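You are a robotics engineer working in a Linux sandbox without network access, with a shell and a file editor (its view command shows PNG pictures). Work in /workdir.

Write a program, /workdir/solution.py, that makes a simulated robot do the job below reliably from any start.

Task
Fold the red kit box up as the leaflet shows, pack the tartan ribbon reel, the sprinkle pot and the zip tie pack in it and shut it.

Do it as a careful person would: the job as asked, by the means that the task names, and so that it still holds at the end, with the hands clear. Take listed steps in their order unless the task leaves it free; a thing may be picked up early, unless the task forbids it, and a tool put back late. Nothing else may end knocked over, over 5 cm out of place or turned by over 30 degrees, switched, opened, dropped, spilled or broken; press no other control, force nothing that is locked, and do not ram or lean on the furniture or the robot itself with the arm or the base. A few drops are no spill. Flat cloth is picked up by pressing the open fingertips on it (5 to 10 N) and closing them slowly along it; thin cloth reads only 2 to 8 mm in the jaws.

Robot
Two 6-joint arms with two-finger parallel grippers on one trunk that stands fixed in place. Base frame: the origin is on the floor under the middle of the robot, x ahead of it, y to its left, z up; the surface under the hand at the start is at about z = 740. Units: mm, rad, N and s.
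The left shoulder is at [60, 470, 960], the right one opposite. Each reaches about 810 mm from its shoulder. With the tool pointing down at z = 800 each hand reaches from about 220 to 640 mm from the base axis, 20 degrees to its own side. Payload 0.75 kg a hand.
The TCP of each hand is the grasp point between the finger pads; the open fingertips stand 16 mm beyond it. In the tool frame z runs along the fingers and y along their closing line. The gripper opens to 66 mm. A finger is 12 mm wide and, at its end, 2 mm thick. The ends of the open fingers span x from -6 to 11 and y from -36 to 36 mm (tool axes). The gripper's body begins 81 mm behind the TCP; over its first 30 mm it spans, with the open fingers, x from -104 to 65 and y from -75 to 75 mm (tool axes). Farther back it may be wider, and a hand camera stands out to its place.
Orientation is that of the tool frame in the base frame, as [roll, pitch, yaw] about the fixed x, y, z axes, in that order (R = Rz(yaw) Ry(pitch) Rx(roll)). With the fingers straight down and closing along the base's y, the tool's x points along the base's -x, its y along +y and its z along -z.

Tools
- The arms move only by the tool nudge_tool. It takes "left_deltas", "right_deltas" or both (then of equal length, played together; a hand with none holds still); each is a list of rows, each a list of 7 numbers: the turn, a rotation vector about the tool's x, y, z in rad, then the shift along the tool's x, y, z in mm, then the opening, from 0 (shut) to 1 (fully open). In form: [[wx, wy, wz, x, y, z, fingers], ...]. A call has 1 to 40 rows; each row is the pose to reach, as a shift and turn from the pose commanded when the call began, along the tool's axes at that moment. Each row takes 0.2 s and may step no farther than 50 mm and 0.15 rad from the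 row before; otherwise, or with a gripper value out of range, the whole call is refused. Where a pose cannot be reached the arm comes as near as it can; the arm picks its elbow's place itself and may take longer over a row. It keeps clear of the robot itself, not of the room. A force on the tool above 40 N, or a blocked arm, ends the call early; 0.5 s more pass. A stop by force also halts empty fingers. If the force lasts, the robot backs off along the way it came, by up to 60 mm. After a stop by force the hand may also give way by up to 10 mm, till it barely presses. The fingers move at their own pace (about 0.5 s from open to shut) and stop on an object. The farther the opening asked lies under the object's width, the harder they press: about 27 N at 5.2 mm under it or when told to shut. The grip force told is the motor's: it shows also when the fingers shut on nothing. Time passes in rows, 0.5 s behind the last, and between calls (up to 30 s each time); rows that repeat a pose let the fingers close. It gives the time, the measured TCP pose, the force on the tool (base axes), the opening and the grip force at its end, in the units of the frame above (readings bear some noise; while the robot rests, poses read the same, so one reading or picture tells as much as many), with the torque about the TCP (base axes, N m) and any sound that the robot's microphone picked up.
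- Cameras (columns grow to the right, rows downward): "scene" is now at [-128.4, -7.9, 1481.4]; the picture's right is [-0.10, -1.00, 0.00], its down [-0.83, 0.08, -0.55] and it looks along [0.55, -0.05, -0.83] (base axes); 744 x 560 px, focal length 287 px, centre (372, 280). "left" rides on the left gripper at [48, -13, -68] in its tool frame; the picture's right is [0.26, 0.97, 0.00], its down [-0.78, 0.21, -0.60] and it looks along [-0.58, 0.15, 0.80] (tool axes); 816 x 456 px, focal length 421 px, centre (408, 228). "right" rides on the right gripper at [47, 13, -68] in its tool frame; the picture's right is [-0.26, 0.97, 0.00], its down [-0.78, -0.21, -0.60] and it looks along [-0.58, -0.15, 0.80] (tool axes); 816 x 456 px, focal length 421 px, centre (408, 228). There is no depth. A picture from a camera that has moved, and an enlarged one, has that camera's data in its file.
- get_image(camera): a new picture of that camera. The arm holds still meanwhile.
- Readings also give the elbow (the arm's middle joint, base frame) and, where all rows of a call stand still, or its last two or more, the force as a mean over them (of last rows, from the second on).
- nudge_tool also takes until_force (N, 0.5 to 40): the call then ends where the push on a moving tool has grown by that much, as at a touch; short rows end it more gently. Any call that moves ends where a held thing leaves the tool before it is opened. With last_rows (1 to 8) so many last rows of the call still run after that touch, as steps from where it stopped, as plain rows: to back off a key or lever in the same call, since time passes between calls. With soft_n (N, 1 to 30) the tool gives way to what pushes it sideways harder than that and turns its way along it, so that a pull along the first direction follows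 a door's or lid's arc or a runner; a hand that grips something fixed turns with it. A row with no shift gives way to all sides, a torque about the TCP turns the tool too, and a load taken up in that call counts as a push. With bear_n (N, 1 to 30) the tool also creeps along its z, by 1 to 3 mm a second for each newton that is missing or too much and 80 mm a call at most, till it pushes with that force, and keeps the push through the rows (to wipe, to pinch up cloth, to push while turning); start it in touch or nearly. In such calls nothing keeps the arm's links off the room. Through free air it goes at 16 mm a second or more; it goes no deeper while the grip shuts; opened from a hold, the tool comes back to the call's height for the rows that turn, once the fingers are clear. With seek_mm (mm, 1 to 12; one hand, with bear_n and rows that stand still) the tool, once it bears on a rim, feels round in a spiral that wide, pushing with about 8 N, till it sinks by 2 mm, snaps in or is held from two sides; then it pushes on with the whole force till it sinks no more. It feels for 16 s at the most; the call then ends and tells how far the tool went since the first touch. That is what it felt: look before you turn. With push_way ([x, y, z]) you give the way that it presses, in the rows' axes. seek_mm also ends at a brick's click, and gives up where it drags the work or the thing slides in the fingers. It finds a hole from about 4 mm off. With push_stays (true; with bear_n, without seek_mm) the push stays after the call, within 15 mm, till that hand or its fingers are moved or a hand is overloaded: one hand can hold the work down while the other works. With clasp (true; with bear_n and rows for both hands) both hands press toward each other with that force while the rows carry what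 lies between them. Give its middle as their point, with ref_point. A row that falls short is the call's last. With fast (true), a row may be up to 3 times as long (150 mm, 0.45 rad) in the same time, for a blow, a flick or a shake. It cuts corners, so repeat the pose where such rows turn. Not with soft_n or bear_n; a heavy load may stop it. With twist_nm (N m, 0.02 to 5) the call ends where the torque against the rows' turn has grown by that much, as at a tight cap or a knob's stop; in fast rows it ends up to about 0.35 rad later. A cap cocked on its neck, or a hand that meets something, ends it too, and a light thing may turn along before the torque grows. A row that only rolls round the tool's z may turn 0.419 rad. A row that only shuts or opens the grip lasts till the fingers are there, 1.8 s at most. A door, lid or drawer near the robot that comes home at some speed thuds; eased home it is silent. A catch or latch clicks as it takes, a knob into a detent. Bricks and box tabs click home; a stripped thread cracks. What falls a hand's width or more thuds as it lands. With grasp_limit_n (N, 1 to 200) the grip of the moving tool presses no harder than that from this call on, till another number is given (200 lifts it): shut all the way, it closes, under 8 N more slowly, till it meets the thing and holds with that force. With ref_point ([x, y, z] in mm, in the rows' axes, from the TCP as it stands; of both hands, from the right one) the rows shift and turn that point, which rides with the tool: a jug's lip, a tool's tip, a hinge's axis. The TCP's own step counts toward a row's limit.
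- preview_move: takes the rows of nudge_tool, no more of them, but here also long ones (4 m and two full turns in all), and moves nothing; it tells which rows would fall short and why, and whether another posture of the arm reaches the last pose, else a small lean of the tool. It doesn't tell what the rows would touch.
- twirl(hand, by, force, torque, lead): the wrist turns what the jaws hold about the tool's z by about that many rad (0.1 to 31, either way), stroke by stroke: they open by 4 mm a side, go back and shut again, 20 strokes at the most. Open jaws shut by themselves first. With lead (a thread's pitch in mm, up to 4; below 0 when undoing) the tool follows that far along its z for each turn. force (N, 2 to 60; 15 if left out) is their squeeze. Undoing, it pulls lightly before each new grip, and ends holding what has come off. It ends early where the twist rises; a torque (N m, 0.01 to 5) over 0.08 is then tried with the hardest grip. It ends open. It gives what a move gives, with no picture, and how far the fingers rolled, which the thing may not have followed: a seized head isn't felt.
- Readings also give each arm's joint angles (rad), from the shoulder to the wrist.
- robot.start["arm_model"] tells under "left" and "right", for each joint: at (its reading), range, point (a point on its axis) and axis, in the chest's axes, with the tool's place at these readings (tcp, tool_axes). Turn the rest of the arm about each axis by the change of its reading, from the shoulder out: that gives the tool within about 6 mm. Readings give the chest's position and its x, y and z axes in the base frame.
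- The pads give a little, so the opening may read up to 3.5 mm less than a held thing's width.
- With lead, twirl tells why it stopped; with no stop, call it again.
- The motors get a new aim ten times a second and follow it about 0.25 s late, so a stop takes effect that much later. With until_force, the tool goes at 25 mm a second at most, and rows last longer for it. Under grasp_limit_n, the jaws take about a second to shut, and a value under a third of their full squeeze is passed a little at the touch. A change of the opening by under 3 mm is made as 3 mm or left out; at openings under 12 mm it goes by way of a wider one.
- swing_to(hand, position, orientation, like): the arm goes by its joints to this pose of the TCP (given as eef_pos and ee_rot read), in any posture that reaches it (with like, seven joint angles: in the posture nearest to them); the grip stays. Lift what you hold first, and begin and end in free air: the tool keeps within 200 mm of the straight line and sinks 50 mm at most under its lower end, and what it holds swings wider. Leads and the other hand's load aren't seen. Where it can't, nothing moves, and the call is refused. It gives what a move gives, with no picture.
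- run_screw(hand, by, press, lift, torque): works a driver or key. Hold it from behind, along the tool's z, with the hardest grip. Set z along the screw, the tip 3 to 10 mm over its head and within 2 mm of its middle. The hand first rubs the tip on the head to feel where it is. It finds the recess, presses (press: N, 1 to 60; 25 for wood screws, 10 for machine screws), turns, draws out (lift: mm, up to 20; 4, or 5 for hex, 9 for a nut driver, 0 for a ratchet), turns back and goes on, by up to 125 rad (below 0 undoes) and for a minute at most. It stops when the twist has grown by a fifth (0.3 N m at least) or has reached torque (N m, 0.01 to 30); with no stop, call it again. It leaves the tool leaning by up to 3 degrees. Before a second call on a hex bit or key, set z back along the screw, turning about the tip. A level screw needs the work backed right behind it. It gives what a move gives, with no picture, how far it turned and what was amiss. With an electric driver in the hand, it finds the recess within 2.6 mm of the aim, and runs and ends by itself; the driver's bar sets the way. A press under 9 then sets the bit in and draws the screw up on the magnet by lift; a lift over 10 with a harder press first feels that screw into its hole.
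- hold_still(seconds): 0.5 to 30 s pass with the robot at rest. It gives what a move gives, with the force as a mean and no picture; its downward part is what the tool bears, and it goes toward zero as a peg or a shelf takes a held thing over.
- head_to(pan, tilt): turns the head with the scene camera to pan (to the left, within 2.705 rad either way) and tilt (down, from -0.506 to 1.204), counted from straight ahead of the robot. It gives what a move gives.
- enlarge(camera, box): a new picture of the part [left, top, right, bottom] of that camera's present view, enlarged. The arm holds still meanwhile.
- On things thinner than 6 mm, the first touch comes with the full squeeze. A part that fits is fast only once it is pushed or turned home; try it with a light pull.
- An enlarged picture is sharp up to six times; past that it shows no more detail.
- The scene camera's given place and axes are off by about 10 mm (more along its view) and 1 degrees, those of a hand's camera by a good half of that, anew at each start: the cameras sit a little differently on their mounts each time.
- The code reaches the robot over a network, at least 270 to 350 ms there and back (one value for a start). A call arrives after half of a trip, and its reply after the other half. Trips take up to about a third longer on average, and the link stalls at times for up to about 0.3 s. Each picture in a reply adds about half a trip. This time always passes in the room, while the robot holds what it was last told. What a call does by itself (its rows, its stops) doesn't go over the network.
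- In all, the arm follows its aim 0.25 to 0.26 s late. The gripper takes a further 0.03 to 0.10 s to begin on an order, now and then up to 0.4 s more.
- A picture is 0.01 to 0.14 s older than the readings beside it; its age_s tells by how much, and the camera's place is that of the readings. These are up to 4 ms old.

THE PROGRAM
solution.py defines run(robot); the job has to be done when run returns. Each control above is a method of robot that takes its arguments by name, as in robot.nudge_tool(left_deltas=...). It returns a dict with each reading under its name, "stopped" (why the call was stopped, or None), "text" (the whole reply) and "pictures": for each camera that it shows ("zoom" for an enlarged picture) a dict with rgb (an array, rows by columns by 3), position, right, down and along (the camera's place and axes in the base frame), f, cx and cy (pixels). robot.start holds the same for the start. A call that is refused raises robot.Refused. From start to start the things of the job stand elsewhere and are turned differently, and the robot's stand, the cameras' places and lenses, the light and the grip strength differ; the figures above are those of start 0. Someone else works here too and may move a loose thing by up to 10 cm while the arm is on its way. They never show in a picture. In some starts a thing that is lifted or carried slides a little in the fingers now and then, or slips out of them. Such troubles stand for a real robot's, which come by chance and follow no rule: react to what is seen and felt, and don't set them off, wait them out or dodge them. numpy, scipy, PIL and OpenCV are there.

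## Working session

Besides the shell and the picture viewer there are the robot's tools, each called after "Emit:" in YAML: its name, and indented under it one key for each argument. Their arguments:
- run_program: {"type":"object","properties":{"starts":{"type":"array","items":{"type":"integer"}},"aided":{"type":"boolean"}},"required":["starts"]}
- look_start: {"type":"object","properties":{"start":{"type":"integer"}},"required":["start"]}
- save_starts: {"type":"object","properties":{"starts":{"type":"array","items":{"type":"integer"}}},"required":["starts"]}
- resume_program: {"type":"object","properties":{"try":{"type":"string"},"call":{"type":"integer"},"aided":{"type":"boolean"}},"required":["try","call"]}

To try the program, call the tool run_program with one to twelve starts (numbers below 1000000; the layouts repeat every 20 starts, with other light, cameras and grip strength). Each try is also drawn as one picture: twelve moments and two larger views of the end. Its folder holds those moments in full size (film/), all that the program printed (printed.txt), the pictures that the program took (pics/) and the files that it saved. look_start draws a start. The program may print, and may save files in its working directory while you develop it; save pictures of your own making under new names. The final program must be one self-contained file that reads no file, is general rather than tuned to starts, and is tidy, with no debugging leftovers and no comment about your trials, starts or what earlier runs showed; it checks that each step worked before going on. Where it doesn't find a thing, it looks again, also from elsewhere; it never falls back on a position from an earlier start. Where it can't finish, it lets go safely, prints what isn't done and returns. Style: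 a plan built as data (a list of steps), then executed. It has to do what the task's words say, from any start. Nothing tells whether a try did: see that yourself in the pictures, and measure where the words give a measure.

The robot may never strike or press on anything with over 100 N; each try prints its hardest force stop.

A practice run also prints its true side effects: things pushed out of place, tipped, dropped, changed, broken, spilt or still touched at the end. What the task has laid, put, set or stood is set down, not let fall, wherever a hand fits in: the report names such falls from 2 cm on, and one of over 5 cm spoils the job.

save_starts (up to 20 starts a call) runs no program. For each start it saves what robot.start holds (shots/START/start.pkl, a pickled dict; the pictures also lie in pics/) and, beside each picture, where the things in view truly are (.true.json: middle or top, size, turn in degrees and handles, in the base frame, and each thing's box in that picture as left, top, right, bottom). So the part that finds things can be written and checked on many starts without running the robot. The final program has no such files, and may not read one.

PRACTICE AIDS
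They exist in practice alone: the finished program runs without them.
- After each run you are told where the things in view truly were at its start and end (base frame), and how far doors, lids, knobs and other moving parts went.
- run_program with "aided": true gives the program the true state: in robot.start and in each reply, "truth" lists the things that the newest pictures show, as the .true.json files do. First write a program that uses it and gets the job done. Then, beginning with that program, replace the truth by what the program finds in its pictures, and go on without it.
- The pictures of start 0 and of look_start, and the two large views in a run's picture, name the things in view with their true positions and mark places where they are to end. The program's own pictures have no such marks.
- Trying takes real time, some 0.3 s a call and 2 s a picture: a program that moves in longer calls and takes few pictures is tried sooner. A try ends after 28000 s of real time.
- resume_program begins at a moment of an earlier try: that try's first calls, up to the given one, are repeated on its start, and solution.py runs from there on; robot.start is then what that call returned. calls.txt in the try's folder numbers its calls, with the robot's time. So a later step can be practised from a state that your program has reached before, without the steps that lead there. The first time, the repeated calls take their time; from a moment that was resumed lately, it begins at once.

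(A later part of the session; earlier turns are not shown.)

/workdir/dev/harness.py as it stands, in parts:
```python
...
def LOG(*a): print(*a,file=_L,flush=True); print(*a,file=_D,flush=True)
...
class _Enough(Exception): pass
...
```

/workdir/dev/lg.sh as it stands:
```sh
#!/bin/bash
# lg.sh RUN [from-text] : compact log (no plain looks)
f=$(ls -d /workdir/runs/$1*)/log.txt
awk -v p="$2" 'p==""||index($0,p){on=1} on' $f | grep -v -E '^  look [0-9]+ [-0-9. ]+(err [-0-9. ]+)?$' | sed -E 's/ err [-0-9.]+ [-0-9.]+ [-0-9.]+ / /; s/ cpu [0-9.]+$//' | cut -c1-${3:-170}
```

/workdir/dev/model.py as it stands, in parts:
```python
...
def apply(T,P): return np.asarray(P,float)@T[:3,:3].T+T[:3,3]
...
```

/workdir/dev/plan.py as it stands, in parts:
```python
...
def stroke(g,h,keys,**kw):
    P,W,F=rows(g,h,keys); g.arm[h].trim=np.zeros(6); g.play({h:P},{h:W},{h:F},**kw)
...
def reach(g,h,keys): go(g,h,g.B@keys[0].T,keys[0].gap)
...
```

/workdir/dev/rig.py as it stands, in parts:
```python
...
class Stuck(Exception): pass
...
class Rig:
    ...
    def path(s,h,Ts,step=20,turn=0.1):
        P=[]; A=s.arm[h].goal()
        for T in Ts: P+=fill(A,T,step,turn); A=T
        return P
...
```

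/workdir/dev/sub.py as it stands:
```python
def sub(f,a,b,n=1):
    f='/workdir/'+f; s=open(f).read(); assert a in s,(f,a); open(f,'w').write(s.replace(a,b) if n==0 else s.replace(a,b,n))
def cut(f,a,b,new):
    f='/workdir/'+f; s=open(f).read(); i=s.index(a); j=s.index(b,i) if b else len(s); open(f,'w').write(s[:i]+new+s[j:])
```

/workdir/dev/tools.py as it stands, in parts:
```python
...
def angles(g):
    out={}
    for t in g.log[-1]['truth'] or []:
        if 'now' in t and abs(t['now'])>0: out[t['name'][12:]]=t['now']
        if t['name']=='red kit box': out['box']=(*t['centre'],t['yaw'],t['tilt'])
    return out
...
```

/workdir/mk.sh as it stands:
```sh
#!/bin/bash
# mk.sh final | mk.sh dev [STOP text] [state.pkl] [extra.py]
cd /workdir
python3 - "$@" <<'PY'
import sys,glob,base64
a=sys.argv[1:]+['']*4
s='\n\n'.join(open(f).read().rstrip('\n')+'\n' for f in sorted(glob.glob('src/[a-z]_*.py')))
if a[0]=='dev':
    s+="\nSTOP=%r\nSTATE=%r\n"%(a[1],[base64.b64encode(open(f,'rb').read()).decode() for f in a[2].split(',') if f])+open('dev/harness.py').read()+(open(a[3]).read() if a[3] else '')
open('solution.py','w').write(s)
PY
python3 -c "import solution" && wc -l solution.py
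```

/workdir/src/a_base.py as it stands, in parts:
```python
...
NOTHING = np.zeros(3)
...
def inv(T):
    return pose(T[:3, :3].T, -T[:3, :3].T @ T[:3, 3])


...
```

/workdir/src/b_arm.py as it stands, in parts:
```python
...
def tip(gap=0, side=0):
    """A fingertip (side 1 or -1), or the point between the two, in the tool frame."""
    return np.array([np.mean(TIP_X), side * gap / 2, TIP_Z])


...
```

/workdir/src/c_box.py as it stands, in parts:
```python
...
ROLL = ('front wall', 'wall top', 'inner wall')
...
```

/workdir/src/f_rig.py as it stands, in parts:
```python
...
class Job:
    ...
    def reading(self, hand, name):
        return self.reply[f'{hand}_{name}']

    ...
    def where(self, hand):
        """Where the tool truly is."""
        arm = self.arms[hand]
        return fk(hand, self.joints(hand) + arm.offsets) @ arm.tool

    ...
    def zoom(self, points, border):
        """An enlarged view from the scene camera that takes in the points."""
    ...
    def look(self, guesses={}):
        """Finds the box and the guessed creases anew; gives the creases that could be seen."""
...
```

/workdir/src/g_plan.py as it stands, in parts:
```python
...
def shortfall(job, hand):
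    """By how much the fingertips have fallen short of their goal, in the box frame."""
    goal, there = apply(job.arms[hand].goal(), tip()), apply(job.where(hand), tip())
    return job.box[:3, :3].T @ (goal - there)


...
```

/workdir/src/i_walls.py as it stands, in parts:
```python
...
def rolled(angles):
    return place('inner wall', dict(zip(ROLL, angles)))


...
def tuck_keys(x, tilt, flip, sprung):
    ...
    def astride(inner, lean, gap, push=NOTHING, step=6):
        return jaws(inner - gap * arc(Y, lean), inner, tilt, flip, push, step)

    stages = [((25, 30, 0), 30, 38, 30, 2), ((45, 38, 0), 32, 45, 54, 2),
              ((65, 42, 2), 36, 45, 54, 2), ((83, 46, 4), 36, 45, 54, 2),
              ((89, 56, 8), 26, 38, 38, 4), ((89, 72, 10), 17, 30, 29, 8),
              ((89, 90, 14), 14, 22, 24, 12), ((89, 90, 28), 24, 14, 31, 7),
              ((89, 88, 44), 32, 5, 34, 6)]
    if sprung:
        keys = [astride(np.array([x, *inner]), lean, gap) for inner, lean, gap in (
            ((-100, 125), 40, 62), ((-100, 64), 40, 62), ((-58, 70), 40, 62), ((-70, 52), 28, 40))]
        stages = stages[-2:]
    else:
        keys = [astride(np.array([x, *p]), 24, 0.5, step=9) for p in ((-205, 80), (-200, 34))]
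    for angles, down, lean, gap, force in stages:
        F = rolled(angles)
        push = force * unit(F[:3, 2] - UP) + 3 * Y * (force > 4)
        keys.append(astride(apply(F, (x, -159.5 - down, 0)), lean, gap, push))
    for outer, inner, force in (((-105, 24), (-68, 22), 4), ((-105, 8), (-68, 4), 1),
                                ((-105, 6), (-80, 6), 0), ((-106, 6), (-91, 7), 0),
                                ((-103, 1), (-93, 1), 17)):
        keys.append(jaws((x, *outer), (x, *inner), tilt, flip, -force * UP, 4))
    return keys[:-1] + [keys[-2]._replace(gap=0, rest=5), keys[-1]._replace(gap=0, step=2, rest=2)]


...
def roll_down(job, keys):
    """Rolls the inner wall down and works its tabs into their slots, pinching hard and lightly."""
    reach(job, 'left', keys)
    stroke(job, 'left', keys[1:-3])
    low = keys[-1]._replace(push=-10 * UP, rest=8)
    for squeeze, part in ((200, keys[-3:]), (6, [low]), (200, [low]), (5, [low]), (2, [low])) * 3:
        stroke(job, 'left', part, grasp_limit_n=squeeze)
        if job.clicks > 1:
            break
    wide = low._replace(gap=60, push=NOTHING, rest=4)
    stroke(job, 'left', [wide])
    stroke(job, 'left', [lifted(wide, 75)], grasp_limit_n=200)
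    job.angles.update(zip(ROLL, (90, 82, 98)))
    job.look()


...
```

Emit:
resume_program:
  try: "089_start105"
  call: 292
  aided: true

```text
start 105: the program ran to its end; ended at 835 s after 19 calls; force stops 0; side effects: kit box is still touched; picture: runs/095_start105/film.png
truly, at the start (base frame, mm): red kit box middle [428.0, -118.0, 741.0], turned -174.0 degrees; tartan ribbon reel middle [328.0, 184.0, 756.0], turned -83.0 degrees; red kit box inside top [429.0, -120.0, 743.0], turned -174.0 degrees; sprinkle pot middle [412.0, 195.0, 757.0], turned -83.0 degrees; zip tie pack middle [497.0, 206.0, 754.0], turned -83.0 degrees; red kit box right front ear middle [294.0, -4.0, 741.0], turned to -0.0 degrees (shut 90.0, open 0.0); red kit box right side middle [307.0, -131.0, 741.0], turned to 0.0 degrees (shut 90.0, open 0.0); trims tray middle [417.0, 195.0, 746.0], turned -83.0 degrees; red kit box inner wall middle [409.0, 66.0, 741.0], turned to 0.0 degrees (shut 90.0, open 0.0); red kit box wall top middle [412.0, 37.0, 741.0], turned to -0.0 degrees (shut 90.0, open 0.0); red kit box front wall middle [415.0, 9.0, 741.0], turned to -0.0 degrees (shut 90.0, open 0.0); red kit box right back ear middle [320.0, -257.0, 741.0], turned to 0.0 degrees (shut 90.0, open 0.0); red kit box left front ear middle [536.0, 22.0, 741.0], turned to -0.0 degrees (shut 90.0, open 0.0); red kit box back wall middle [442.0, -245.0, 741.0], turned to -0.0 degrees (shut 90.0, open 0.0); red kit box left side middle [550.0, -105.0, 741.0], turned to 0.0 degrees (shut 90.0, open 0.0); towel middle [530.0, 383.0, 761.0], its own corners [[664.0, 397.0, 742.0], [591.0, 445.0, 741.0], [395.0, 319.0, 763.0], [521.0, 398.0, 783.0]], 21% lying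 open
truly, at the end (base frame, mm): red kit box middle [359.0, -90.0, 741.0], turned -178.0 degrees; tartan ribbon reel middle [328.0, 184.0, 756.0], turned -83.0 degrees; red kit box inside top [359.0, -92.0, 743.0], turned -178.0 degrees; sprinkle pot middle [412.0, 195.0, 757.0], turned -83.0 degrees; zip tie pack middle [497.0, 206.0, 754.0], turned -83.0 degrees; red kit box wall top middle [356.0, 8.0, 793.0], turned to 87.9 degrees (shut 90.0, open 0.0); red kit box right back ear middle [294.0, -192.0, 767.0], turned to 87.0 degrees (shut 90.0, open 0.0); red kit box back wall middle [362.0, -218.0, 741.0], turned to 0.0 degrees (shut 90.0, open 0.0); red kit box inner wall middle [356.0, 4.0, 768.0], turned to 91.3 degrees (shut 90.0, open 0.0); red kit box front wall middle [356.0, 11.0, 767.0], turned to 89.4 degrees (shut 90.0, open 0.0); red kit box left back ear middle [429.0, -189.0, 767.0], turned to 85.5 degrees (shut 90.0, open 0.0); red kit box right front ear middle [289.0, 6.0, 767.0], turned to 89.6 degrees (shut 90.0, open 0.0); red kit box right side middle [262.0, -93.0, 767.0], turned to 90.6 degrees (shut 90.0, open 0.0); red kit box left side middle [455.0, -88.0, 767.0], turned to 90.5 degrees (shut 90.0, open 0.0); red kit box lid middle [366.0, -339.0, 741.0], turned to -0.0 degrees (shut 90.0, open 0.0); red kit box right lid wing middle [254.0, -346.0, 742.0], turned to 0.0 degrees (shut 90.0, open 0.0)
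truly, parts that move: red kit box right front ear turns from 90 (shut) to 0 (open) degrees: -0 at the start, -0 to 89.6 on the way, 89.6 at the end; red kit box right side turns from 90 (shut) to 0 (open) degrees: 0 at the start, 0 to 90.6 on the way, 90.6 at the end; red kit box inner wall turns from 90 (shut) to 0 (open) degrees: 0 at the start, 0 to 103 on the way, 91.3 at the end; red kit box wall top turns from 90 (shut) to 0 (open) degrees: -0 at the start, -0 to 87.9 on the way, 87.9 at the end; red kit box front wall turns from 90 (shut) to 0 (open) degrees: -0 at the start, -0 to 90 on the way, 89.4 at the end; red kit box right back ear turns from 90 (shut) to 0 (open) degrees: 0 at the start, 0 to 87 on the way, 87 at the end; red kit box left front ear turns from 90 (shut) to 0 (open) degrees: -0 at the start, -0 to -0 on the way, -0 at the end; red kit box back wall turns from 90 (shut) to 0 (open) degrees: -0 at the start, -0 to -0 on the way, 0 at the end
```

Emit:
resume_program:
  try: "089_start117"
  call: 288
  aided: true

```text
start 117: the program ran to its end; ended at 1158 s after 160 calls; force stops 1, the hardest at 40 N; side effects: none; picture: runs/096_start117/film.png
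truly, at the start (base frame, mm): red kit box middle [292.0, -130.0, 741.0], turned 151.0 degrees; tartan ribbon reel middle [514.0, 183.0, 756.0], turned 89.0 degrees; red kit box inside top [291.0, -131.0, 743.0], turned 151.0 degrees; sprinkle pot middle [429.0, 185.0, 757.0], turned 89.0 degrees; zip tie pack middle [344.0, 186.0, 754.0], turned 89.0 degrees; red kit box front wall middle [355.0, -19.0, 741.0], turned to -0.0 degrees (shut 90.0, open 0.0); red kit box right side middle [186.0, -70.0, 741.0], turned to 0.0 degrees (shut 90.0, open 0.0); red kit box right front ear middle [248.0, 41.0, 741.0], turned to 0.0 degrees (shut 90.0, open 0.0); red kit box wall top middle [369.0, 6.0, 741.0], turned to -0.0 degrees (shut 90.0, open 0.0); trims tray middle [424.0, 185.0, 746.0], turned 89.0 degrees; red kit box inner wall middle [383.0, 31.0, 741.0], turned to -0.0 degrees (shut 90.0, open 0.0); red kit box left side middle [399.0, -190.0, 741.0], turned to -0.0 degrees (shut 90.0, open 0.0); red kit box left front ear middle [461.0, -79.0, 741.0], turned to -0.0 degrees (shut 90.0, open 0.0); red kit box back wall middle [230.0, -241.0, 741.0], turned to -0.0 degrees (shut 90.0, open 0.0); towel middle [430.0, 383.0, 761.0], its own corners [[564.0, 397.0, 742.0], [491.0, 445.0, 741.0], [295.0, 319.0, 763.0], [421.0, 398.0, 783.0]], 21% lying open; red kit box left back ear middle [336.0, -300.0, 741.0], turned to 0.0 degrees (shut 90.0, open 0.0)
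truly, at the end (base frame, mm): red kit box middle [412.0, -78.0, 742.0], turned -155.0 degrees; tartan ribbon reel middle [514.0, 183.0, 756.0], turned 89.0 degrees; red kit box inside top [413.0, -80.0, 743.0], turned -155.0 degrees; sprinkle pot middle [429.0, 185.0, 757.0], turned 89.0 degrees; zip tie pack middle [315.0, 194.0, 754.0], turned 89.0 degrees; towel middle [430.0, 383.0, 761.0], its own corners [[564.0, 397.0, 742.0], [491.0, 445.0, 741.0], [295.0, 319.0, 763.0], [421.0, 398.0, 783.0]], 21% lying open; red t-shirt middle [474.0, -753.0, 772.0], its own corners (two of the hem, then the upper outer ends) [[470.0, -674.0, 741.0], [478.0, -746.0, 741.0], [376.0, -802.0, 741.0], [551.0, -698.0, 741.0]], the middle of its top edge [451.0, -837.0, 745.0], 21% lying open; red kit box right lid wing middle [417.0, -355.0, 742.0], turned to 0.1 degrees (shut 90.0, open 0.0); red kit box lid flap middle [567.0, -411.0, 742.0], turned to 0.1 degrees (shut 90.0, open 0.0); trims tray middle [424.0, 185.0, 746.0], turned 89.0 degrees; red kit box lid middle [517.0, -304.0, 741.0], turned to 0.0 degrees (shut 90.0, open 0.0); red kit box right back ear middle [386.0, -201.0, 773.0], turned to 85.8 degrees (shut 90.0, open 0.0)
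truly, parts that move: red kit box front wall turns from 90 (shut) to 0 (open) degrees: -0 at the start, -0 to 90.4 on the way, 14 at the end; red kit box right side turns from 90 (shut) to 0 (open) degrees: 0 at the start, 0 to 91.9 on the way, 75.2 at the end; red kit box right front ear turns from 90 (shut) to 0 (open) degrees: 0 at the start, 0 to 89.9 on the way, 61.6 at the end; red kit box wall top turns from 90 (shut) to 0 (open) degrees: -0 at the start, -3.3 to 97.7 on the way, 13 at the end; red kit box inner wall turns from 90 (shut) to 0 (open) degrees: -0 at the start, -0 to 131.6 on the way, 37.1 at the end; red kit box left side turns from 90 (shut) to 0 (open) degrees: -0 at the start, -0 to 92 on the way, 91.3 at the end; red kit box left front ear turns from 90 (shut) to 0 (open) degrees: -0 at the start, -0 to 98.7 on the way, 85.6 at the end; red kit box back wall turns from 90 (shut) to 0 (open) degrees: -0 at the start, -1.9 to 1.1 on the way, -0 at the end
Trying to tuck the inner wall in: the box is not to be seen.
Trying to tuck the inner wall in: the box is not to be seen.
NOT DONE tuck the inner wall in
```

```bash
cd /workdir && tail -14 runs/095_start105/detail.txt | sed -E 's/\| r[0-9]+ at.*//' | cut -c1-130; echo; sed -E 's/\| r[0-9]+ at.*//' runs/096_start117/detail.txt | grep -v 'nudg t[0-9]* $' | cut -c1-130 | head -48
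```

```text
301 nudg t814 | l10 at 1 -98 4 short -1 0 -3 push 0 0 -10 F 7 -12 17 gap 9 grip 16.2 
302 nudg t816 | l9 at 1 -98 4 short -1 0 -3 push 0 0 -10 F 6 -11 17 gap 9 grip 16.9 
   # 303 ['heard: click, click']
303 nudg t819 | l9 at 1 -98 4 short -1 0 -3 push 0 0 -10 F 6 -9 19 gap 9 grip 16.5 
304 nudg t821 | l6 at 0 -98 2 short -0 0 -1 push 0 0 0 F 5 -8 5 gap 60 grip 0.0 
305 nudg t823 | l7 at 1 -98 75 short -1 -0 1 push 0 0 0 F 0 -1 -6 gap 60 grip 0.0 
  look 306 362 -94 181.0 err 3.6 -3.4 -0.5 
307 nudg t828 | l17 at 0 -96 73 short -0 -0 0 push 0 0 0 F -12 17 -2 gap 30 grip 0.1 
308 nudg t830 | l3 at 0 -96 56 short -0 -1 -1 push 0 0 0 F -2 3 5 gap 30 grip 0.1 
309 nudg t832 | l6 at 1 -96 53 short -1 -0 1 push 0 0 -15 F -2 3 19 gap 30 grip 0.2 
310 nudg t834 | l6 at 1 -96 78 short -1 -1 1 push 0 0 0 F 2 -2 -6 gap 30 grip 0.1 
  look 311 362 -93 180.9 err 3.6 -2.6 -0.6 fw=88/89 wt?82/88 iw?98/91
STOP 311
END 311 t 834 cpu 2

TUCK THE INNER WALL IN try 0 call 288 t 766
  slide 288 363 -102 178.5 -> 360 -90 178.5 ['r(0,30)']
  look 290 363 -102 178.5 err 3.5 3.4 0.9 wt?8/55 iw?0/29
  look 294 364 -97 178.4 err 3.2 3.4 0.9 wt?8/55 iw?0/29
  look 296 362 -91 178.5 err 3.0 3.1 1.0 wt?8/55 iw?0/29
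  plan 297 l 3.1 0 r 0.5 (20,65) cpu 1.8
  look 299 362 -90 178.6 err 3.2 3.5 0.8 wt?8/55 iw?0/29
  look 302 362 -91 178.6 err 3.2 3.1 0.8 wt?8/55 iw?0/29
303 nudg t794 | l16 at 1 -123 105 short -1 -1 -0 push 0 0 0 F 6 -5 2 gap 62 grip 0.0 
304 nudg t804 | l40 at -1 -84 18 short 1 -9 -12 push 0 0 0 F 7 -12 9 gap 40 grip 14.3 
305 nudg t805 | l4 at -0 -86 13 short 0 -7 -7 push 0 0 0 F -11 22 -1 gap 37 grip 30.6 
306 nudg t809 | l13 at 5 -94 3 short -5 -4 -2 push 0 0 -17 F 8 -9 20 gap 26 grip 32.3 
307 nudg t812 | l10 at 5 -94 3 short -5 -4 -2 push 0 0 -10 F 9 -9 16 gap 27 grip 7.9 
308 nudg t815 | l9 at 5 -94 3 short -5 -4 -2 push 0 0 -10 F 10 -11 15 gap 26 grip 30.8 
309 nudg t817 | l9 at 4 -94 3 short -4 -4 -2 push 0 0 -10 F 0 2 19 gap 27 grip 7.1 
310 nudg t820 | l9 at 4 -94 3 short -4 -4 -2 push 0 0 -10 F 9 -11 14 gap 27 grip 3.9 
311 nudg t823 | l13 at 4 -96 3 short -4 -2 -2 push 0 0 -17 F 9 -11 20 gap 22 grip 32.4 
312 nudg t826 | l10 at 4 -96 3 short -4 -2 -2 push 0 0 -10 F 7 -7 16 gap 22 grip 8.0 
313 nudg t829 | l9 at 4 -96 3 short -4 -2 -2 push 0 0 -10 F 11 -12 16 gap 22 grip 31.7 
314 nudg t832 | l9 at 4 -96 3 short -4 -2 -2 push 0 0 -10 F 1 3 19 gap 22 grip 7.2 
315 nudg t834 | l9 at 4 -96 3 short -4 -2 -2 push 0 0 -10 F -0 4 19 gap 22 grip 3.6 
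316 nudg t838 | l13 at 4 -96 3 short -4 -2 -2 push 0 0 -17 F 9 -11 21 gap 21 grip 29.8 
317 nudg t840 | l10 at 4 -96 3 short -4 -2 -2 push 0 0 -10 F 6 -7 16 gap 22 grip 7.9 
318 nudg t843 | l9 at 4 -96 3 short -4 -2 -2 push 0 0 -10 F 9 -10 16 gap 21 grip 31.8 
319 nudg t846 | l9 at 4 -96 3 short -4 -2 -2 push 0 0 -10 F 9 -11 16 gap 21 grip 7.8 
320 nudg t848 | l9 at 4 -96 3 short -4 -2 -2 push 0 0 -10 F -1 5 18 gap 22 grip 4.1 
321 nudg t850 | l6 at 0 -99 3 short -0 1 -2 push 0 0 0 F 6 -8 5 gap 60 grip 0.4 
322 nudg t853 | l7 at -0 -97 77 short 0 -1 -1 push 0 0 0 F -0 -0 -4 gap 60 grip 0.0 
  look 323 359 -86 179.9 err 3.1 3.3 1.0 fw?90/52 wt?82/36 iw?98/78
324 nudg t858 | l17 at 1 -96 74 short -1 -0 -1 push 0 0 0 F -9 14 -2 gap 30 grip 0.1 
325 nudg t859 | l3 at 2 -97 54 short -2 1 1 push 0 0 0 F 4 -5 4 gap 30 grip 0.2 
326 nudg t861 | l6 at 2 -97 54 short -2 1 -0 push 0 0 -15 F -4 6 22 gap 30 grip 0.0 
327 nudg t863 | l4 at 2 -97 54 short -2 1 -0 push 0 0 -20 F -3 7 27 gap 30 grip 0.2 
328 nudg t864 | l4 at 2 -97 54 short -2 1 0 push 0 0 -25 F 1 -3 29 gap 30 grip 0.0 
329 nudg t867 | l8 at 0 -95 81 short -0 -1 -2 push 0 0 0 F 0 0 -6 gap 30 grip 0.1 
  look 330 359 -86 179.9 err 3.3 3.4 0.9 fw=47/50 wt=42/38 iw=4/78
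TUCK THE INNER WALL IN try 1 call 330 t 867
  plan 330 l 2.2 0 r 0.5 (20,65) cpu 0.2
  look 334 360 -86 179.9 err 3.1 3.4 0.9 iw=4/78
335 nudg t880 | l29 at -0 -125 105 short 0 1 0 push 0 0 0 F -2 2 3 gap 62 grip 0.1 
336 nudg t889 | l40 at 1 -87 11 short -1 -6 -5 push 0 0 0 F 8 -13 3 gap 36 grip 0.7 
   # 337 ['stopped in row 5 (left hand): the held thing left the tool; the commanded pose is now the measured one']
337 nudg t892 | l5 at 3 -91 3 short -3 -2 3 push 0 0 0 F -1 1 -1 gap 25 grip 3.1 
338 nudg t893 | l1 at 3 -91 3 short -3 -1 3 push 0 0 0 F -8 16 -5 gap 25 grip 3.9 
339 nudg t896 | l13 at 1 -100 3 short -1 2 -2 push 0 0 -17 F 10 -15 24 gap 22 grip 31.8 
340 nudg t900 | l10 at 1 -100 3 short -1 2 -2 push 0 0 -10 F 8 -15 19 gap 22 grip 7.5 
341 nudg t902 | l9 at 1 -99 3 short -1 1 -2 push 0 0 -10 F 6 -11 19 gap 21 grip 32.5 
342 nudg t905 | l9 at 1 -99 3 short -1 1 -2 push 0 0 -10 F 8 -14 20 gap 22 grip 7.9 
```

```bash
cd /workdir && bash dev/lg.sh 096_start117 "try 1" 150 | head -50
```

```text
TUCK THE INNER WALL IN try 1 call 330 t 867
  plan 330 l 2.2 0 r 0.5 (20,65)
  look 334 360 -86 179.9 iw=4/78
   # 337 ['stopped in row 5 (left hand): the held thing left the tool; the commanded pose is now the measured one']
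  look 356 361 -87 181.9 fw?90/52 wt?82/35 iw?98/79
  look 363 361 -87 181.8 fw=48/52 wt=40/36 iw=3/79
TUCK THE INNER WALL IN try 2 call 363 t 954
  plan 363 l 2.3 0 r 1.0 (20,65)
  look 367 361 -87 181.8 iw=3/79
   # 370 ['stopped in row 1 (left hand): the held thing left the tool; the commanded pose is now the measured one']
   # 371 ['stopped in row 5 (left hand): the held thing left the tool; the commanded pose is now the measured one']
  look 393 367 -117 181.3 fw?90/46 wt?82/23 iw?98/42
  look 403 446 -148 212.4 fw?90/32 wt?82/16 iw?98/33 rs?90/59 rfe?87/48
  look 405 447 -141 211.4 fw=20/25 wt?82/14 iw?98/37 rs?90/64 rfe?87/62
TUCK THE INNER WALL IN try 3 call 405 t 1065
  slide 405 447 -141 211.4 -> 360 -90 180.0 ['l(0,-65)', 'r(0,230)']
  look 413 446 -142 211.7 wt=82/14 iw?98/37 rs?90/75 rfe?87/62
  look 420 FAILED the box is not to be seen
  !! 420 Trying to tuck the inner wall in: the box is not to be seen.
  look 430 415 -75 205.9 fw=15/14 wt?82/13 iw?98/37 rs?90/75 rfe?87/62
TUCK THE INNER WALL IN try 4 call 430 t 1118
  slide 430 415 -75 205.9 -> 360 -90 180.0 ['l(0,-65)', 'r(0,230)']
  look 436 FAILED the box is not to be seen
  !! 436 Trying to tuck the inner wall in: the box is not to be seen.
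  look 446 415 -75 206.0 fw=15/14 wt?82/13 iw?98/37 rs?90/75 rfe?87/62
  !! 446 NOT DONE tuck the inner wall in
END 448 t 1157
```

```bash
cd /workdir && sed -n '328,332p' runs/096_start117/calls.txt | cut -c1-100; python3 - <<'E'
import sys; sys.path.insert(0,'dev')
from sub import sub
sub('src/i_walls.py',"""        keys = [astride(np.array([x, *inner]), lean, gap) for inner, lean, gap in (
            ((-100, 125), 40, 62), ((-100, 64), 40, 62), ((-58, 70), 40, 62), ((-70, 52), 28, 40))]
        stages = stages[-2:]
""","""        keys = [astride(np.array([x, -122, 112]), 40, 52)]
        stages[:5] = ((50, 55, 30), 24, 40, 52, 0), ((70, 55, 30), 24, 40, 50, 2), (
            (87, 56, 24), 22, 38, 42, 3)
""")
sub('src/i_walls.py',"""    wide = low._replace(gap=60, push=NOTHING, rest=4)
""","""    home, wide = job.reading('left', 'opening') < 13, low._replace(gap=60, push=NOTHING, rest=4)
""")
sub('src/i_walls.py',"""    job.angles.update(zip(ROLL, (90, 82, 98)))
    job.look()
""","""    if not home:
        job.angles.update(zip(ROLL, (50, 50, 60)))
        raise Stuck('the inner wall does not come home')
    job.angles.update(zip(ROLL, (90, 82, 98)))
    job.look()
""")
E
cat > dev/x_tuck3.py <<'E'

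def _show(job,tag):
    job.zoom(apply(job.box,[(-110,-160,0),(110,-160,60),(-110,-40,60),(110,-40,0)]),4); A=_TR['A']
    tab=apply(rolled([A[n] for n in ROLL]),(50,-210.5,1.5))
    LOG('  T',_N[0],tag,' '.join('%.1f'%A[n] for n in ROLL),'ears %.0f %.0f'%(A['left front ear'],A['right front ear']),'tab %.1f %.1f'%tuple(tab[1:]),'tip',apply(inv(job.box)@job.where('left'),tip()).round(0)[1:],'sh',shortfall(job,'left').round(0)[1:],'F',(job.box[:3,:3].T@job.reading('left','wrist_force')).round(0)[1:],'gap',job.reading('left','opening'),'grip',job.reading('left','grasp_force'),job.clicks)
def roll_down(job, keys):
    reach(job,'left',keys)
    try:
        for i,k in enumerate(keys[1:]):
            stroke(job,'left',[k]); _show(job,i)
    except Stuck: _show(job,'stop')
    raise _Enough()
E
./mk.sh dev "lift the lid" runs/089_start117/state_288.pkl,runs/096_start117/state_330.pkl dev/x_tuck3.py
```

```text
328 864.4 s nudge_tool
329 866.9 s nudge_tool
330 867.2 s enlarge
331 870.1 s nudge_tool
332 871.2 s nudge_tool
2389 solution.py
```

Emit:
resume_program:
  try: "089_start117"
  call: 288
  aided: true

```text
start 117: the program ran to its end; ended at 825 s after 41 calls; force stops 0; side effects: kit box is still touched; kit box front is still touched; kit box inner is still touched; picture: runs/097_start117/film.png
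truly, at the start (base frame, mm): red kit box middle [292.0, -130.0, 741.0], turned 151.0 degrees; tartan ribbon reel middle [514.0, 183.0, 756.0], turned 89.0 degrees; red kit box inside top [291.0, -131.0, 743.0], turned 151.0 degrees; sprinkle pot middle [429.0, 185.0, 757.0], turned 89.0 degrees; zip tie pack middle [344.0, 186.0, 754.0], turned 89.0 degrees; red kit box front wall middle [355.0, -19.0, 741.0], turned to -0.0 degrees (shut 90.0, open 0.0); red kit box right side middle [186.0, -70.0, 741.0], turned to 0.0 degrees (shut 90.0, open 0.0); red kit box right front ear middle [248.0, 41.0, 741.0], turned to 0.0 degrees (shut 90.0, open 0.0); red kit box wall top middle [369.0, 6.0, 741.0], turned to -0.0 degrees (shut 90.0, open 0.0); trims tray middle [424.0, 185.0, 746.0], turned 89.0 degrees; red kit box inner wall middle [383.0, 31.0, 741.0], turned to -0.0 degrees (shut 90.0, open 0.0); red kit box left side middle [399.0, -190.0, 741.0], turned to -0.0 degrees (shut 90.0, open 0.0); red kit box left front ear middle [461.0, -79.0, 741.0], turned to -0.0 degrees (shut 90.0, open 0.0); red kit box back wall middle [230.0, -241.0, 741.0], turned to -0.0 degrees (shut 90.0, open 0.0); towel middle [430.0, 383.0, 761.0], its own corners [[564.0, 397.0, 742.0], [491.0, 445.0, 741.0], [295.0, 319.0, 763.0], [421.0, 398.0, 783.0]], 21% lying open; red kit box left back ear middle [336.0, -300.0, 741.0], turned to 0.0 degrees (shut 90.0, open 0.0)
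truly, at the end (base frame, mm): red kit box middle [358.0, -93.0, 741.0], turned 178.0 degrees; tartan ribbon reel middle [514.0, 183.0, 756.0], turned 89.0 degrees; red kit box inside top [358.0, -95.0, 743.0], turned 178.0 degrees; sprinkle pot middle [429.0, 185.0, 757.0], turned 89.0 degrees; zip tie pack middle [315.0, 194.0, 754.0], turned 89.0 degrees; red kit box front wall middle [361.0, 8.0, 767.0], turned to 89.9 degrees (shut 90.0, open 0.0); red kit box inner wall middle [361.0, 2.0, 768.0], turned to 100.0 degrees (shut 90.0, open 0.0); red kit box wall top middle [361.0, 5.0, 793.0], turned to 80.4 degrees (shut 90.0, open 0.0); red kit box right back ear middle [286.0, -191.0, 767.0], turned to 86.4 degrees (shut 90.0, open 0.0); red kit box back wall middle [353.0, -221.0, 741.0], turned to 0.0 degrees (shut 90.0, open 0.0); red kit box right front ear middle [294.0, 7.0, 767.0], turned to 89.6 degrees (shut 90.0, open 0.0); red kit box right side middle [261.0, -90.0, 767.0], turned to 90.0 degrees (shut 90.0, open 0.0); red kit box left side middle [454.0, -96.0, 767.0], turned to 90.1 degrees (shut 90.0, open 0.0); red kit box lid middle [350.0, -343.0, 741.0], turned to -0.0 degrees (shut 90.0, open 0.0); trims tray middle [424.0, 185.0, 746.0], turned 89.0 degrees; red kit box right lid wing middle [237.0, -342.0, 742.0], turned to 0.1 degrees (shut 90.0, open 0.0)
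truly, parts that move: red kit box front wall turns from 90 (shut) to 0 (open) degrees: -0 at the start, -0 to 89.9 on the way, 89.9 at the end; red kit box right side turns from 90 (shut) to 0 (open) degrees: 0 at the start, 0 to 90.1 on the way, 90 at the end; red kit box right front ear turns from 90 (shut) to 0 (open) degrees: 0 at the start, 0 to 89.6 on the way, 89.6 at the end; red kit box wall top turns from 90 (shut) to 0 (open) degrees: -0 at the start, -0 to 95.9 on the way, 80.4 at the end; red kit box inner wall turns from 90 (shut) to 0 (open) degrees: -0 at the start, -0 to 109.5 on the way, 100 at the end; red kit box left side turns from 90 (shut) to 0 (open) degrees: -0 at the start, -0 to 90.1 on the way, 90.1 at the end; red kit box left front ear turns from 90 (shut) to 0 (open) degrees: -0 at the start, -0 to 87.3 on the way, 87.3 at the end; red kit box back wall turns from 90 (shut) to 0 (open) degrees: -0 at the start, -0 to 0.1 on the way, 0 at the end
```

Emit:
resume_program:
  try: "096_start117"
  call: 330
  aided: true

```text
start 117: the program ran to its end; ended at 912 s after 31 calls; force stops 0; side effects: kit box is still touched; kit box front is still touched; kit box inner is still touched; picture: runs/098_start117/film.png
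truly, at the start (base frame, mm): red kit box middle [292.0, -130.0, 741.0], turned 151.0 degrees; tartan ribbon reel middle [514.0, 183.0, 756.0], turned 89.0 degrees; red kit box inside top [291.0, -131.0, 743.0], turned 151.0 degrees; sprinkle pot middle [429.0, 185.0, 757.0], turned 89.0 degrees; zip tie pack middle [344.0, 186.0, 754.0], turned 89.0 degrees; red kit box front wall middle [355.0, -19.0, 741.0], turned to -0.0 degrees (shut 90.0, open 0.0); red kit box right side middle [186.0, -70.0, 741.0], turned to 0.0 degrees (shut 90.0, open 0.0); red kit box right front ear middle [248.0, 41.0, 741.0], turned to 0.0 degrees (shut 90.0, open 0.0); red kit box wall top middle [369.0, 6.0, 741.0], turned to -0.0 degrees (shut 90.0, open 0.0); trims tray middle [424.0, 185.0, 746.0], turned 89.0 degrees; red kit box inner wall middle [383.0, 31.0, 741.0], turned to -0.0 degrees (shut 90.0, open 0.0); red kit box left side middle [399.0, -190.0, 741.0], turned to -0.0 degrees (shut 90.0, open 0.0); red kit box left front ear middle [461.0, -79.0, 741.0], turned to -0.0 degrees (shut 90.0, open 0.0); red kit box back wall middle [230.0, -241.0, 741.0], turned to -0.0 degrees (shut 90.0, open 0.0); towel middle [430.0, 383.0, 761.0], its own corners [[564.0, 397.0, 742.0], [491.0, 445.0, 741.0], [295.0, 319.0, 763.0], [421.0, 398.0, 783.0]], 21% lying open; red kit box left back ear middle [336.0, -300.0, 741.0], turned to 0.0 degrees (shut 90.0, open 0.0)
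truly, at the end (base frame, mm): red kit box middle [352.0, -85.0, 741.0], turned -179.0 degrees; tartan ribbon reel middle [514.0, 183.0, 756.0], turned 89.0 degrees; red kit box inside top [352.0, -87.0, 743.0], turned -179.0 degrees; sprinkle pot middle [429.0, 185.0, 757.0], turned 89.0 degrees; zip tie pack middle [315.0, 194.0, 754.0], turned 89.0 degrees; red kit box front wall middle [351.0, 16.0, 767.0], turned to 90.4 degrees (shut 90.0, open 0.0); red kit box inner wall middle [351.0, 4.0, 775.0], turned to 131.8 degrees (shut 90.0, open 0.0); red kit box wall top middle [351.0, 14.0, 796.0], turned to 28.6 degrees (shut 90.0, open 0.0); red kit box right back ear middle [286.0, -186.0, 766.0], turned to 86.4 degrees (shut 90.0, open 0.0); red kit box back wall middle [354.0, -213.0, 741.0], turned to 0.0 degrees (shut 90.0, open 0.0); red kit box right front ear middle [285.0, 12.0, 766.0], turned to 89.9 degrees (shut 90.0, open 0.0); red kit box right side middle [257.0, -86.0, 767.0], turned to 91.8 degrees (shut 90.0, open 0.0); red kit box left side middle [448.0, -85.0, 767.0], turned to 91.8 degrees (shut 90.0, open 0.0); red kit box lid middle [355.0, -335.0, 741.0], turned to -0.0 degrees (shut 90.0, open 0.0); trims tray middle [424.0, 185.0, 746.0], turned 89.0 degrees; red kit box right lid wing middle [243.0, -339.0, 742.0], turned to 0.1 degrees (shut 90.0, open 0.0)
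truly, parts that move: red kit box front wall turns from 90 (shut) to 0 (open) degrees: -0 at the start, -0 to 90.5 on the way, 90.4 at the end; red kit box right side turns from 90 (shut) to 0 (open) degrees: 0 at the start, 0 to 91.9 on the way, 91.8 at the end; red kit box right front ear turns from 90 (shut) to 0 (open) degrees: 0 at the start, 0 to 90 on the way, 89.9 at the end; red kit box wall top turns from 90 (shut) to 0 (open) degrees: -0 at the start, -0 to 47.2 on the way, 28.6 at the end; red kit box inner wall turns from 90 (shut) to 0 (open) degrees: -0 at the start, -0 to 133 on the way, 131.8 at the end; red kit box left side turns from 90 (shut) to 0 (open) degrees: -0 at the start, -0 to 92 on the way, 91.8 at the end; red kit box left front ear turns from 90 (shut) to 0 (open) degrees: -0 at the start, -0 to -0 on the way, -0 at the end; red kit box back wall turns from 90 (shut) to 0 (open) degrees: -0 at the start, -0 to 0.3 on the way, 0 at the end
```

```bash
cd /workdir && grep -E '^  T|#|!!' runs/097_start117/log.txt runs/098_start117/log.txt -h | cut -c1-140
```

```text
  T 305 0 49.4 57.2 28.7 ears 87 87 tab -96.6 82.6 tip [-136.   49.] sh [-1. -0.] F [-6.  5.] gap 51.9 grip 0.2 0
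  T 307 1 65.3 63.8 30.1 ears 87 88 tab -70.9 71.2 tip [-114.   48.] sh [1. 3.] F [-7.  4.] gap 48.9 grip 0.1 0
  T 309 2 72.2 69.2 33.0 ears 87 89 tab -61.1 59.2 tip [-96.  46.] sh [2. 3.] F [-8.  3.] gap 42.0 grip 0.5 0
  T 311 3 82.3 77.1 38.7 ears 87 89 tab -53.6 38.5 tip [-95.  43.] sh [3. 8.] F [-8.  3.] gap 27.3 grip 1.6 0
  T 313 4 87.7 88.4 53.5 ears 87 90 tab -63.8 14.0 tip [-95.  36.] sh [ 2. 11.] F [-5.  5.] gap 24.6 grip 2.0 0
  T 315 5 86.6 85.8 46.1 ears 87 89 tab -58.0 21.5 tip [-90.  33.] sh [1. 6.] F [-9.  4.] gap 32.1 grip 0.3 0
  T 317 6 87.3 86.5 52.2 ears 87 90 tab -61.8 16.4 tip [-87.  28.] sh [-0.  3.] F [-10.   4.] gap 32.4 grip 1.3 0
  T 319 7 88.2 91.3 53.8 ears 87 90 tab -65.9 11.5 tip [-86.  20.] sh [-1.  3.] F [-13.   3.] gap 35.4 grip 0.7 0
  T 321 8 88.5 95.7 53.3 ears 87 90 tab -68.7 8.9 tip [-86.   7.] sh [-1. -1.] F [-16.   2.] gap 35.7 grip 1.7 0
  T 323 9 88.8 95.9 63.9 ears 87 90 tab -77.3 4.3 tip [-89.   5.] sh [-3.  1.] F [20. -2.] gap 26.4 grip 3.7 0
  T 325 10 89.1 74.5 96.4 ears 87 90 tab -87.0 4.1 tip [-94.   6.] sh [-4.  1.] F [20. -2.] gap 16.5 grip 8.8 0
  T 327 11 89.9 70.6 109.5 ears 87 90 tab -95.3 3.7 tip [-98.   5.] sh [-1.  1.] F [14. -1.] gap 8.7 grip 20.4 0
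   # 328 ['heard: click, click']
  T 329 12 89.9 80.4 100.0 ears 87 90 tab -95.3 2.6 tip [-98.   3.] sh [-0. -2.] F [-9. 21.] gap 8.4 grip 19.0 2
  T 337 0 50.5 37.6 77.8 ears 89 89 tab -84.8 60.1 tip [-137.   50.] sh [ 0. -1.] F [-5.  3.] gap 51.6 grip 0.1 0
  T 339 1 50.5 37.6 77.8 ears 89 89 tab -84.8 60.1 tip [-114.   48.] sh [1. 3.] F [-7.  4.] gap 51.6 grip 0.0 0
  T 341 2 68.8 37.6 77.8 ears 89 89 tab -67.3 51.8 tip [-97.  44.] sh [3. 6.] F [-10.   3.] gap 41.1 grip 0.4 0
  T 343 3 78.6 40.4 85.8 ears 89 89 tab -62.1 36.0 tip [-96.  41.] sh [ 4. 10.] F [-9.  3.] gap 28.2 grip 1.5 0
  T 345 4 82.2 30.5 101.2 ears 89 89 tab -63.6 29.8 tip [-95.  41.] sh [2. 6.] F [-6. 10.] gap 24.9 grip 5.3 0
  T 347 5 84.0 39.3 97.4 ears 89 90 tab -64.6 24.6 tip [-90.  32.] sh [1. 7.] F [-8.  4.] gap 32.4 grip 0.8 0
  T 349 6 85.8 45.0 98.4 ears 89 90 tab -67.6 18.9 tip [-88.  26.] sh [0. 5.] F [-10.   4.] gap 32.4 grip 0.2 0
  T 351 7 86.7 47.2 100.8 ears 89 90 tab -70.4 15.7 tip [-87.  20.] sh [0. 3.] F [-13.   3.] gap 35.4 grip 0.4 0
  T 353 8 87.0 47.2 97.1 ears 89 90 tab -67.7 17.5 tip [-87.   6.] sh [ 1. -0.] F [-17.   2.] gap 35.7 grip 1.6 0
  T 355 9 88.6 45.8 112.2 ears 89 90 tab -77.9 10.5 tip [-91.   3.] sh [-2.  3.] F [14. -9.] gap 25.8 grip 2.4 0
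  T 357 10 90.5 28.3 132.6 ears 89 90 tab -81.7 10.1 tip [-94.   3.] sh [-4.  4.] F [22. -5.] gap 21.3 grip 31.7 0
  T 359 11 90.5 28.1 133.0 ears 89 90 tab -81.9 10.1 tip [-95.   3.] sh [-4.  3.] F [20. -6.] gap 21.0 grip 30.9 0
  T 361 12 90.4 28.6 131.8 ears 89 90 tab -81.2 10.3 tip [-95.   3.] sh [-3. -2.] F [-6. 19.] gap 21.0 grip 31.2 0
```

```bash
cd /workdir && python3 - <<'E'
import sys; sys.path.insert(0,'dev')
from sub import sub
sub('src/i_walls.py',"""((-105, 24), (-68, 22), 4), ((-105, 8), (-68, 4), 1),
                                ((-105, 6), (-80, 6), 0),""","""((-105, 24), (-68, 22), 4), ((-105, 10), (-68, 8), 1),
                                ((-105, 6), (-80, 5.5), 0),""")
E
bash dev/lg.sh 089_start108 "" 150 | grep -n "" | sed -n '1,30p'; awk '/^FOLD THE RIGHT SIDE try 0/{on=1} /^FOLD THE RIGHT SIDE try 1/{on=0} on' runs/089_start108/detail.txt | grep -v 'nudg t[0-9]* $' | cut -c1-190 | tail -22
```

```text
1:FIND THE BLANK try 0 call 0 t 0
2:  spot 5 thing 529 -300 5.0 merit 0.95 
3:  spot 5 thing 389 81 9.7 merit 0.89 
4:  spot 6 tartan 479 96 0.0 merit 0.96 err -28.9 -12.1 yaw 0 tilt 0
5:  spot 6 sprink 394 81 0.0 merit 1.00 err -29.7 -11.9 yaw 0 tilt 0
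6:  spot 6 zip ti 311 67 99.6 merit 1.00 err -28.9 -10.9 yaw -0 tilt 0
7:  spot 59 thing 558 -293 5.3 merit 0.94 
8:  spot 59 thing 418 87 10.0 merit 0.89 
9:  spot 60 tartan 507 103 0.0 merit 0.95 err -0.6 -4.7 yaw 0 tilt 0
10:  spot 60 sprink 423 89 0.0 merit 1.00 err -1.3 -4.5 yaw 0 tilt 0
11:  spot 60 zip ti 339 75 99.6 merit 1.00 err -0.6 -3.5 yaw -0 tilt 0
12:  calib 0.78 ('l', [0.3, 0.2, -0.1, 0.7, -0.7, -0.8], [1.7, 0.0, -0.5]) ('r', [-0.9, -0.3, 0.4, 1.7, 1.3, -1.3], [0.3, -0.2, -0.1]) ['platform', 0, 'l
13:FOLD THE LEFT SIDE try 0 call 60 t 120
14:  slide 60 323 -247 182.5 -> 370 -246 180.0 ['l(0,-180)', 'r(-55,230)']
15:  plan 70 r 0.8 (-80,-35,0,1) l 2.7 (45,-80)
16:  look 79 368 -249 180.4 ls?0/11
17:  look 90 360 -250 181.1 ls=97/97 lfe=-46/-45 lbe=-45/-45
18:FOLD THE RIGHT SIDE try 0 call 90 t 215
19:  slide 90 360 -250 181.1 -> 398 -234 181.1 ['r(0,30)']
20:  plan 100 r 1.6 (-80,-35,0,1) l 3.3 (-45,-120)
21:  look 113 399 -234 180.4 rs?0/12
22:   # 115 ['stopped in row 36 (right hand): the force on the tool passed its limit at 47 N (the readings are from after the stop); the commanded pose i
23:  !! 115 Trying to fold the right side: a move ended early (stopped in row 36 (right hand): the force on the tool passed its limit at 47 N (the readin
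24:  look 122 417 -239 179.2 rs=79/79 rfe=-0/-0 rbe=0/-0 lfe?-46/-17
25:FOLD THE RIGHT SIDE try 1 call 122 t 297
26:  slide 122 417 -239 179.2 -> 383 -234 179.2 ['r(0,30)']
27:  look 124 417 -239 179.3 lfe?-46/-17
28:  look 128 392 -236 180.4 lfe?-46/-27
29:  look 130 386 -235 180.6 lfe?-46/-27
30:  plan 131 r 1.1 (-80,-35,0,1) l 2.8 (-45,-120)
103 nudg t242 | l2 at -46 -117 27 short 0 1 -2 push 0 0 0 F 10 -13 4 gap 60 grip 0.0
104 nudg t244 | l8 at -46 -117 6 short -0 1 1 push 0 0 -21 F 6 -10 23 gap 60 grip 0.0
  look 105 399 -234 180.2 err -4.1 -2.4 -0.4 
106 nudg t250 | l0 at -46 -117 5 short -0 0 1 push 0 0 -21 F 6 -8 25 gap 60 grip 0.1 | r19 at 123 -80 34 short 0 -0 -0 push 0 0 0 F -1 -2 4 gap 62 grip 0.0
107 nudg t257 | l33 at -45 -117 6 short -1 1 1 push 8 0 -21 F -2 -8 24 gap 60 grip 0.1 | r33 at 95 -79 32 short 14 -1 -3 push -14 -0 -3 F 2 1 -7 gap 62 grip 0.1
108 nudg t259 | l4 at -46 -117 5 short -0 0 1 push 0 0 -21 F -4 1 24 gap 60 grip 0.1 | r4 at 122 -79 33 short 1 -1 0 push 0 0 0 F -6 -8 -5 gap 62 grip 0.1
  look 109 399 -234 180.2 err -3.5 -2.5 -0.5 
110 nudg t260 | l0 at -45 -117 5 short -0 0 1 push 0 0 -21 F -4 3 25 gap 60 grip 0.1 | r1 at 124 -79 33 short -1 -1 0 push 0 0 0 F -2 -3 -4 gap 62 grip 0.1
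111 nudg t268 | l33 at -45 -117 6 short -0 0 1 push 9 -0 -21 F -3 -7 24 gap 60 grip 0.1 | r33 at 107 -79 27 short 2 -1 1 push -15 -0 -4 F 15 1 -5 gap 64 grip 6.3
112 nudg t270 | l4 at -45 -117 6 short -1 1 1 push 0 0 -21 F 10 -11 24 gap 60 grip 0.1 | r4 at 123 -80 35 short 0 0 -1 push 0 0 0 F -6 -8 -5 gap 62 grip 0.0
  look 113 399 -234 180.4 err -4.3 -2.5 -0.5 rs?0/12
114 nudg t272 | l0 at -45 -117 5 short -0 0 1 push 0 0 -21 F 9 -10 26 gap 60 grip 0.2 | r6 at 122 -34 32 short 1 -1 0 push 0 0 0 F -2 -2 4 gap 62 grip 0.1
   # 115 ['stopped in row 36 (right hand): the force on the tool passed its limit at 47 N (the readings are from after the stop); the commanded pose is now the measured one']
115 nudg t281 | l36 at -46 -117 6 short 0 0 1 push 1 0 -21 F 1 -2 2 gap 60 grip 0.2 | r36 at 48 -35 31 short -4 -0 -8 push -2 -0 -5 F 6 4 5 gap 36 grip 0.1
  !! 115 Trying to fold the right side: a move ended early (stopped in row 36 (right hand): the force on the tool passed its limit at 47 N (the readings are from after the stop); the command
116 nudg t283 | l9 at -43 -143 55 short 4 -4 -17 push 0 0 0 F -12 14 -6 gap 66 grip 0.1
117 nudg t286 | r9 at 55 -37 79 short 3 1 -4 push 0 0 0 F -3 -3 -6 gap 66 grip 0.1
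118 nudg t290 | l19 at 70 -715 247 short -3 0 -2 push 0 0 0 F -10 1 1 gap 66 grip 0.0
119 swin t292 | l0 at 71 -716 247 short -5 2 -3 push 0 0 0 F 6 -1 -5 gap 66 grip 0.1
120 nudg t296 | r16 at 74 324 245 short -1 1 -0 push 0 0 0 F -1 -0 -6 gap 66 grip 0.1
121 swin t297 | r0 at 74 326 247 short -1 -0 -3 push 0 0 0 F 2 -0 -6 gap 66 grip 0.0
  look 122 417 -239 179.2 err -3.9 -2.9 -0.6 rs=79/79 rfe=-0/-0 rbe=0/-0 lfe?-46/-17
```

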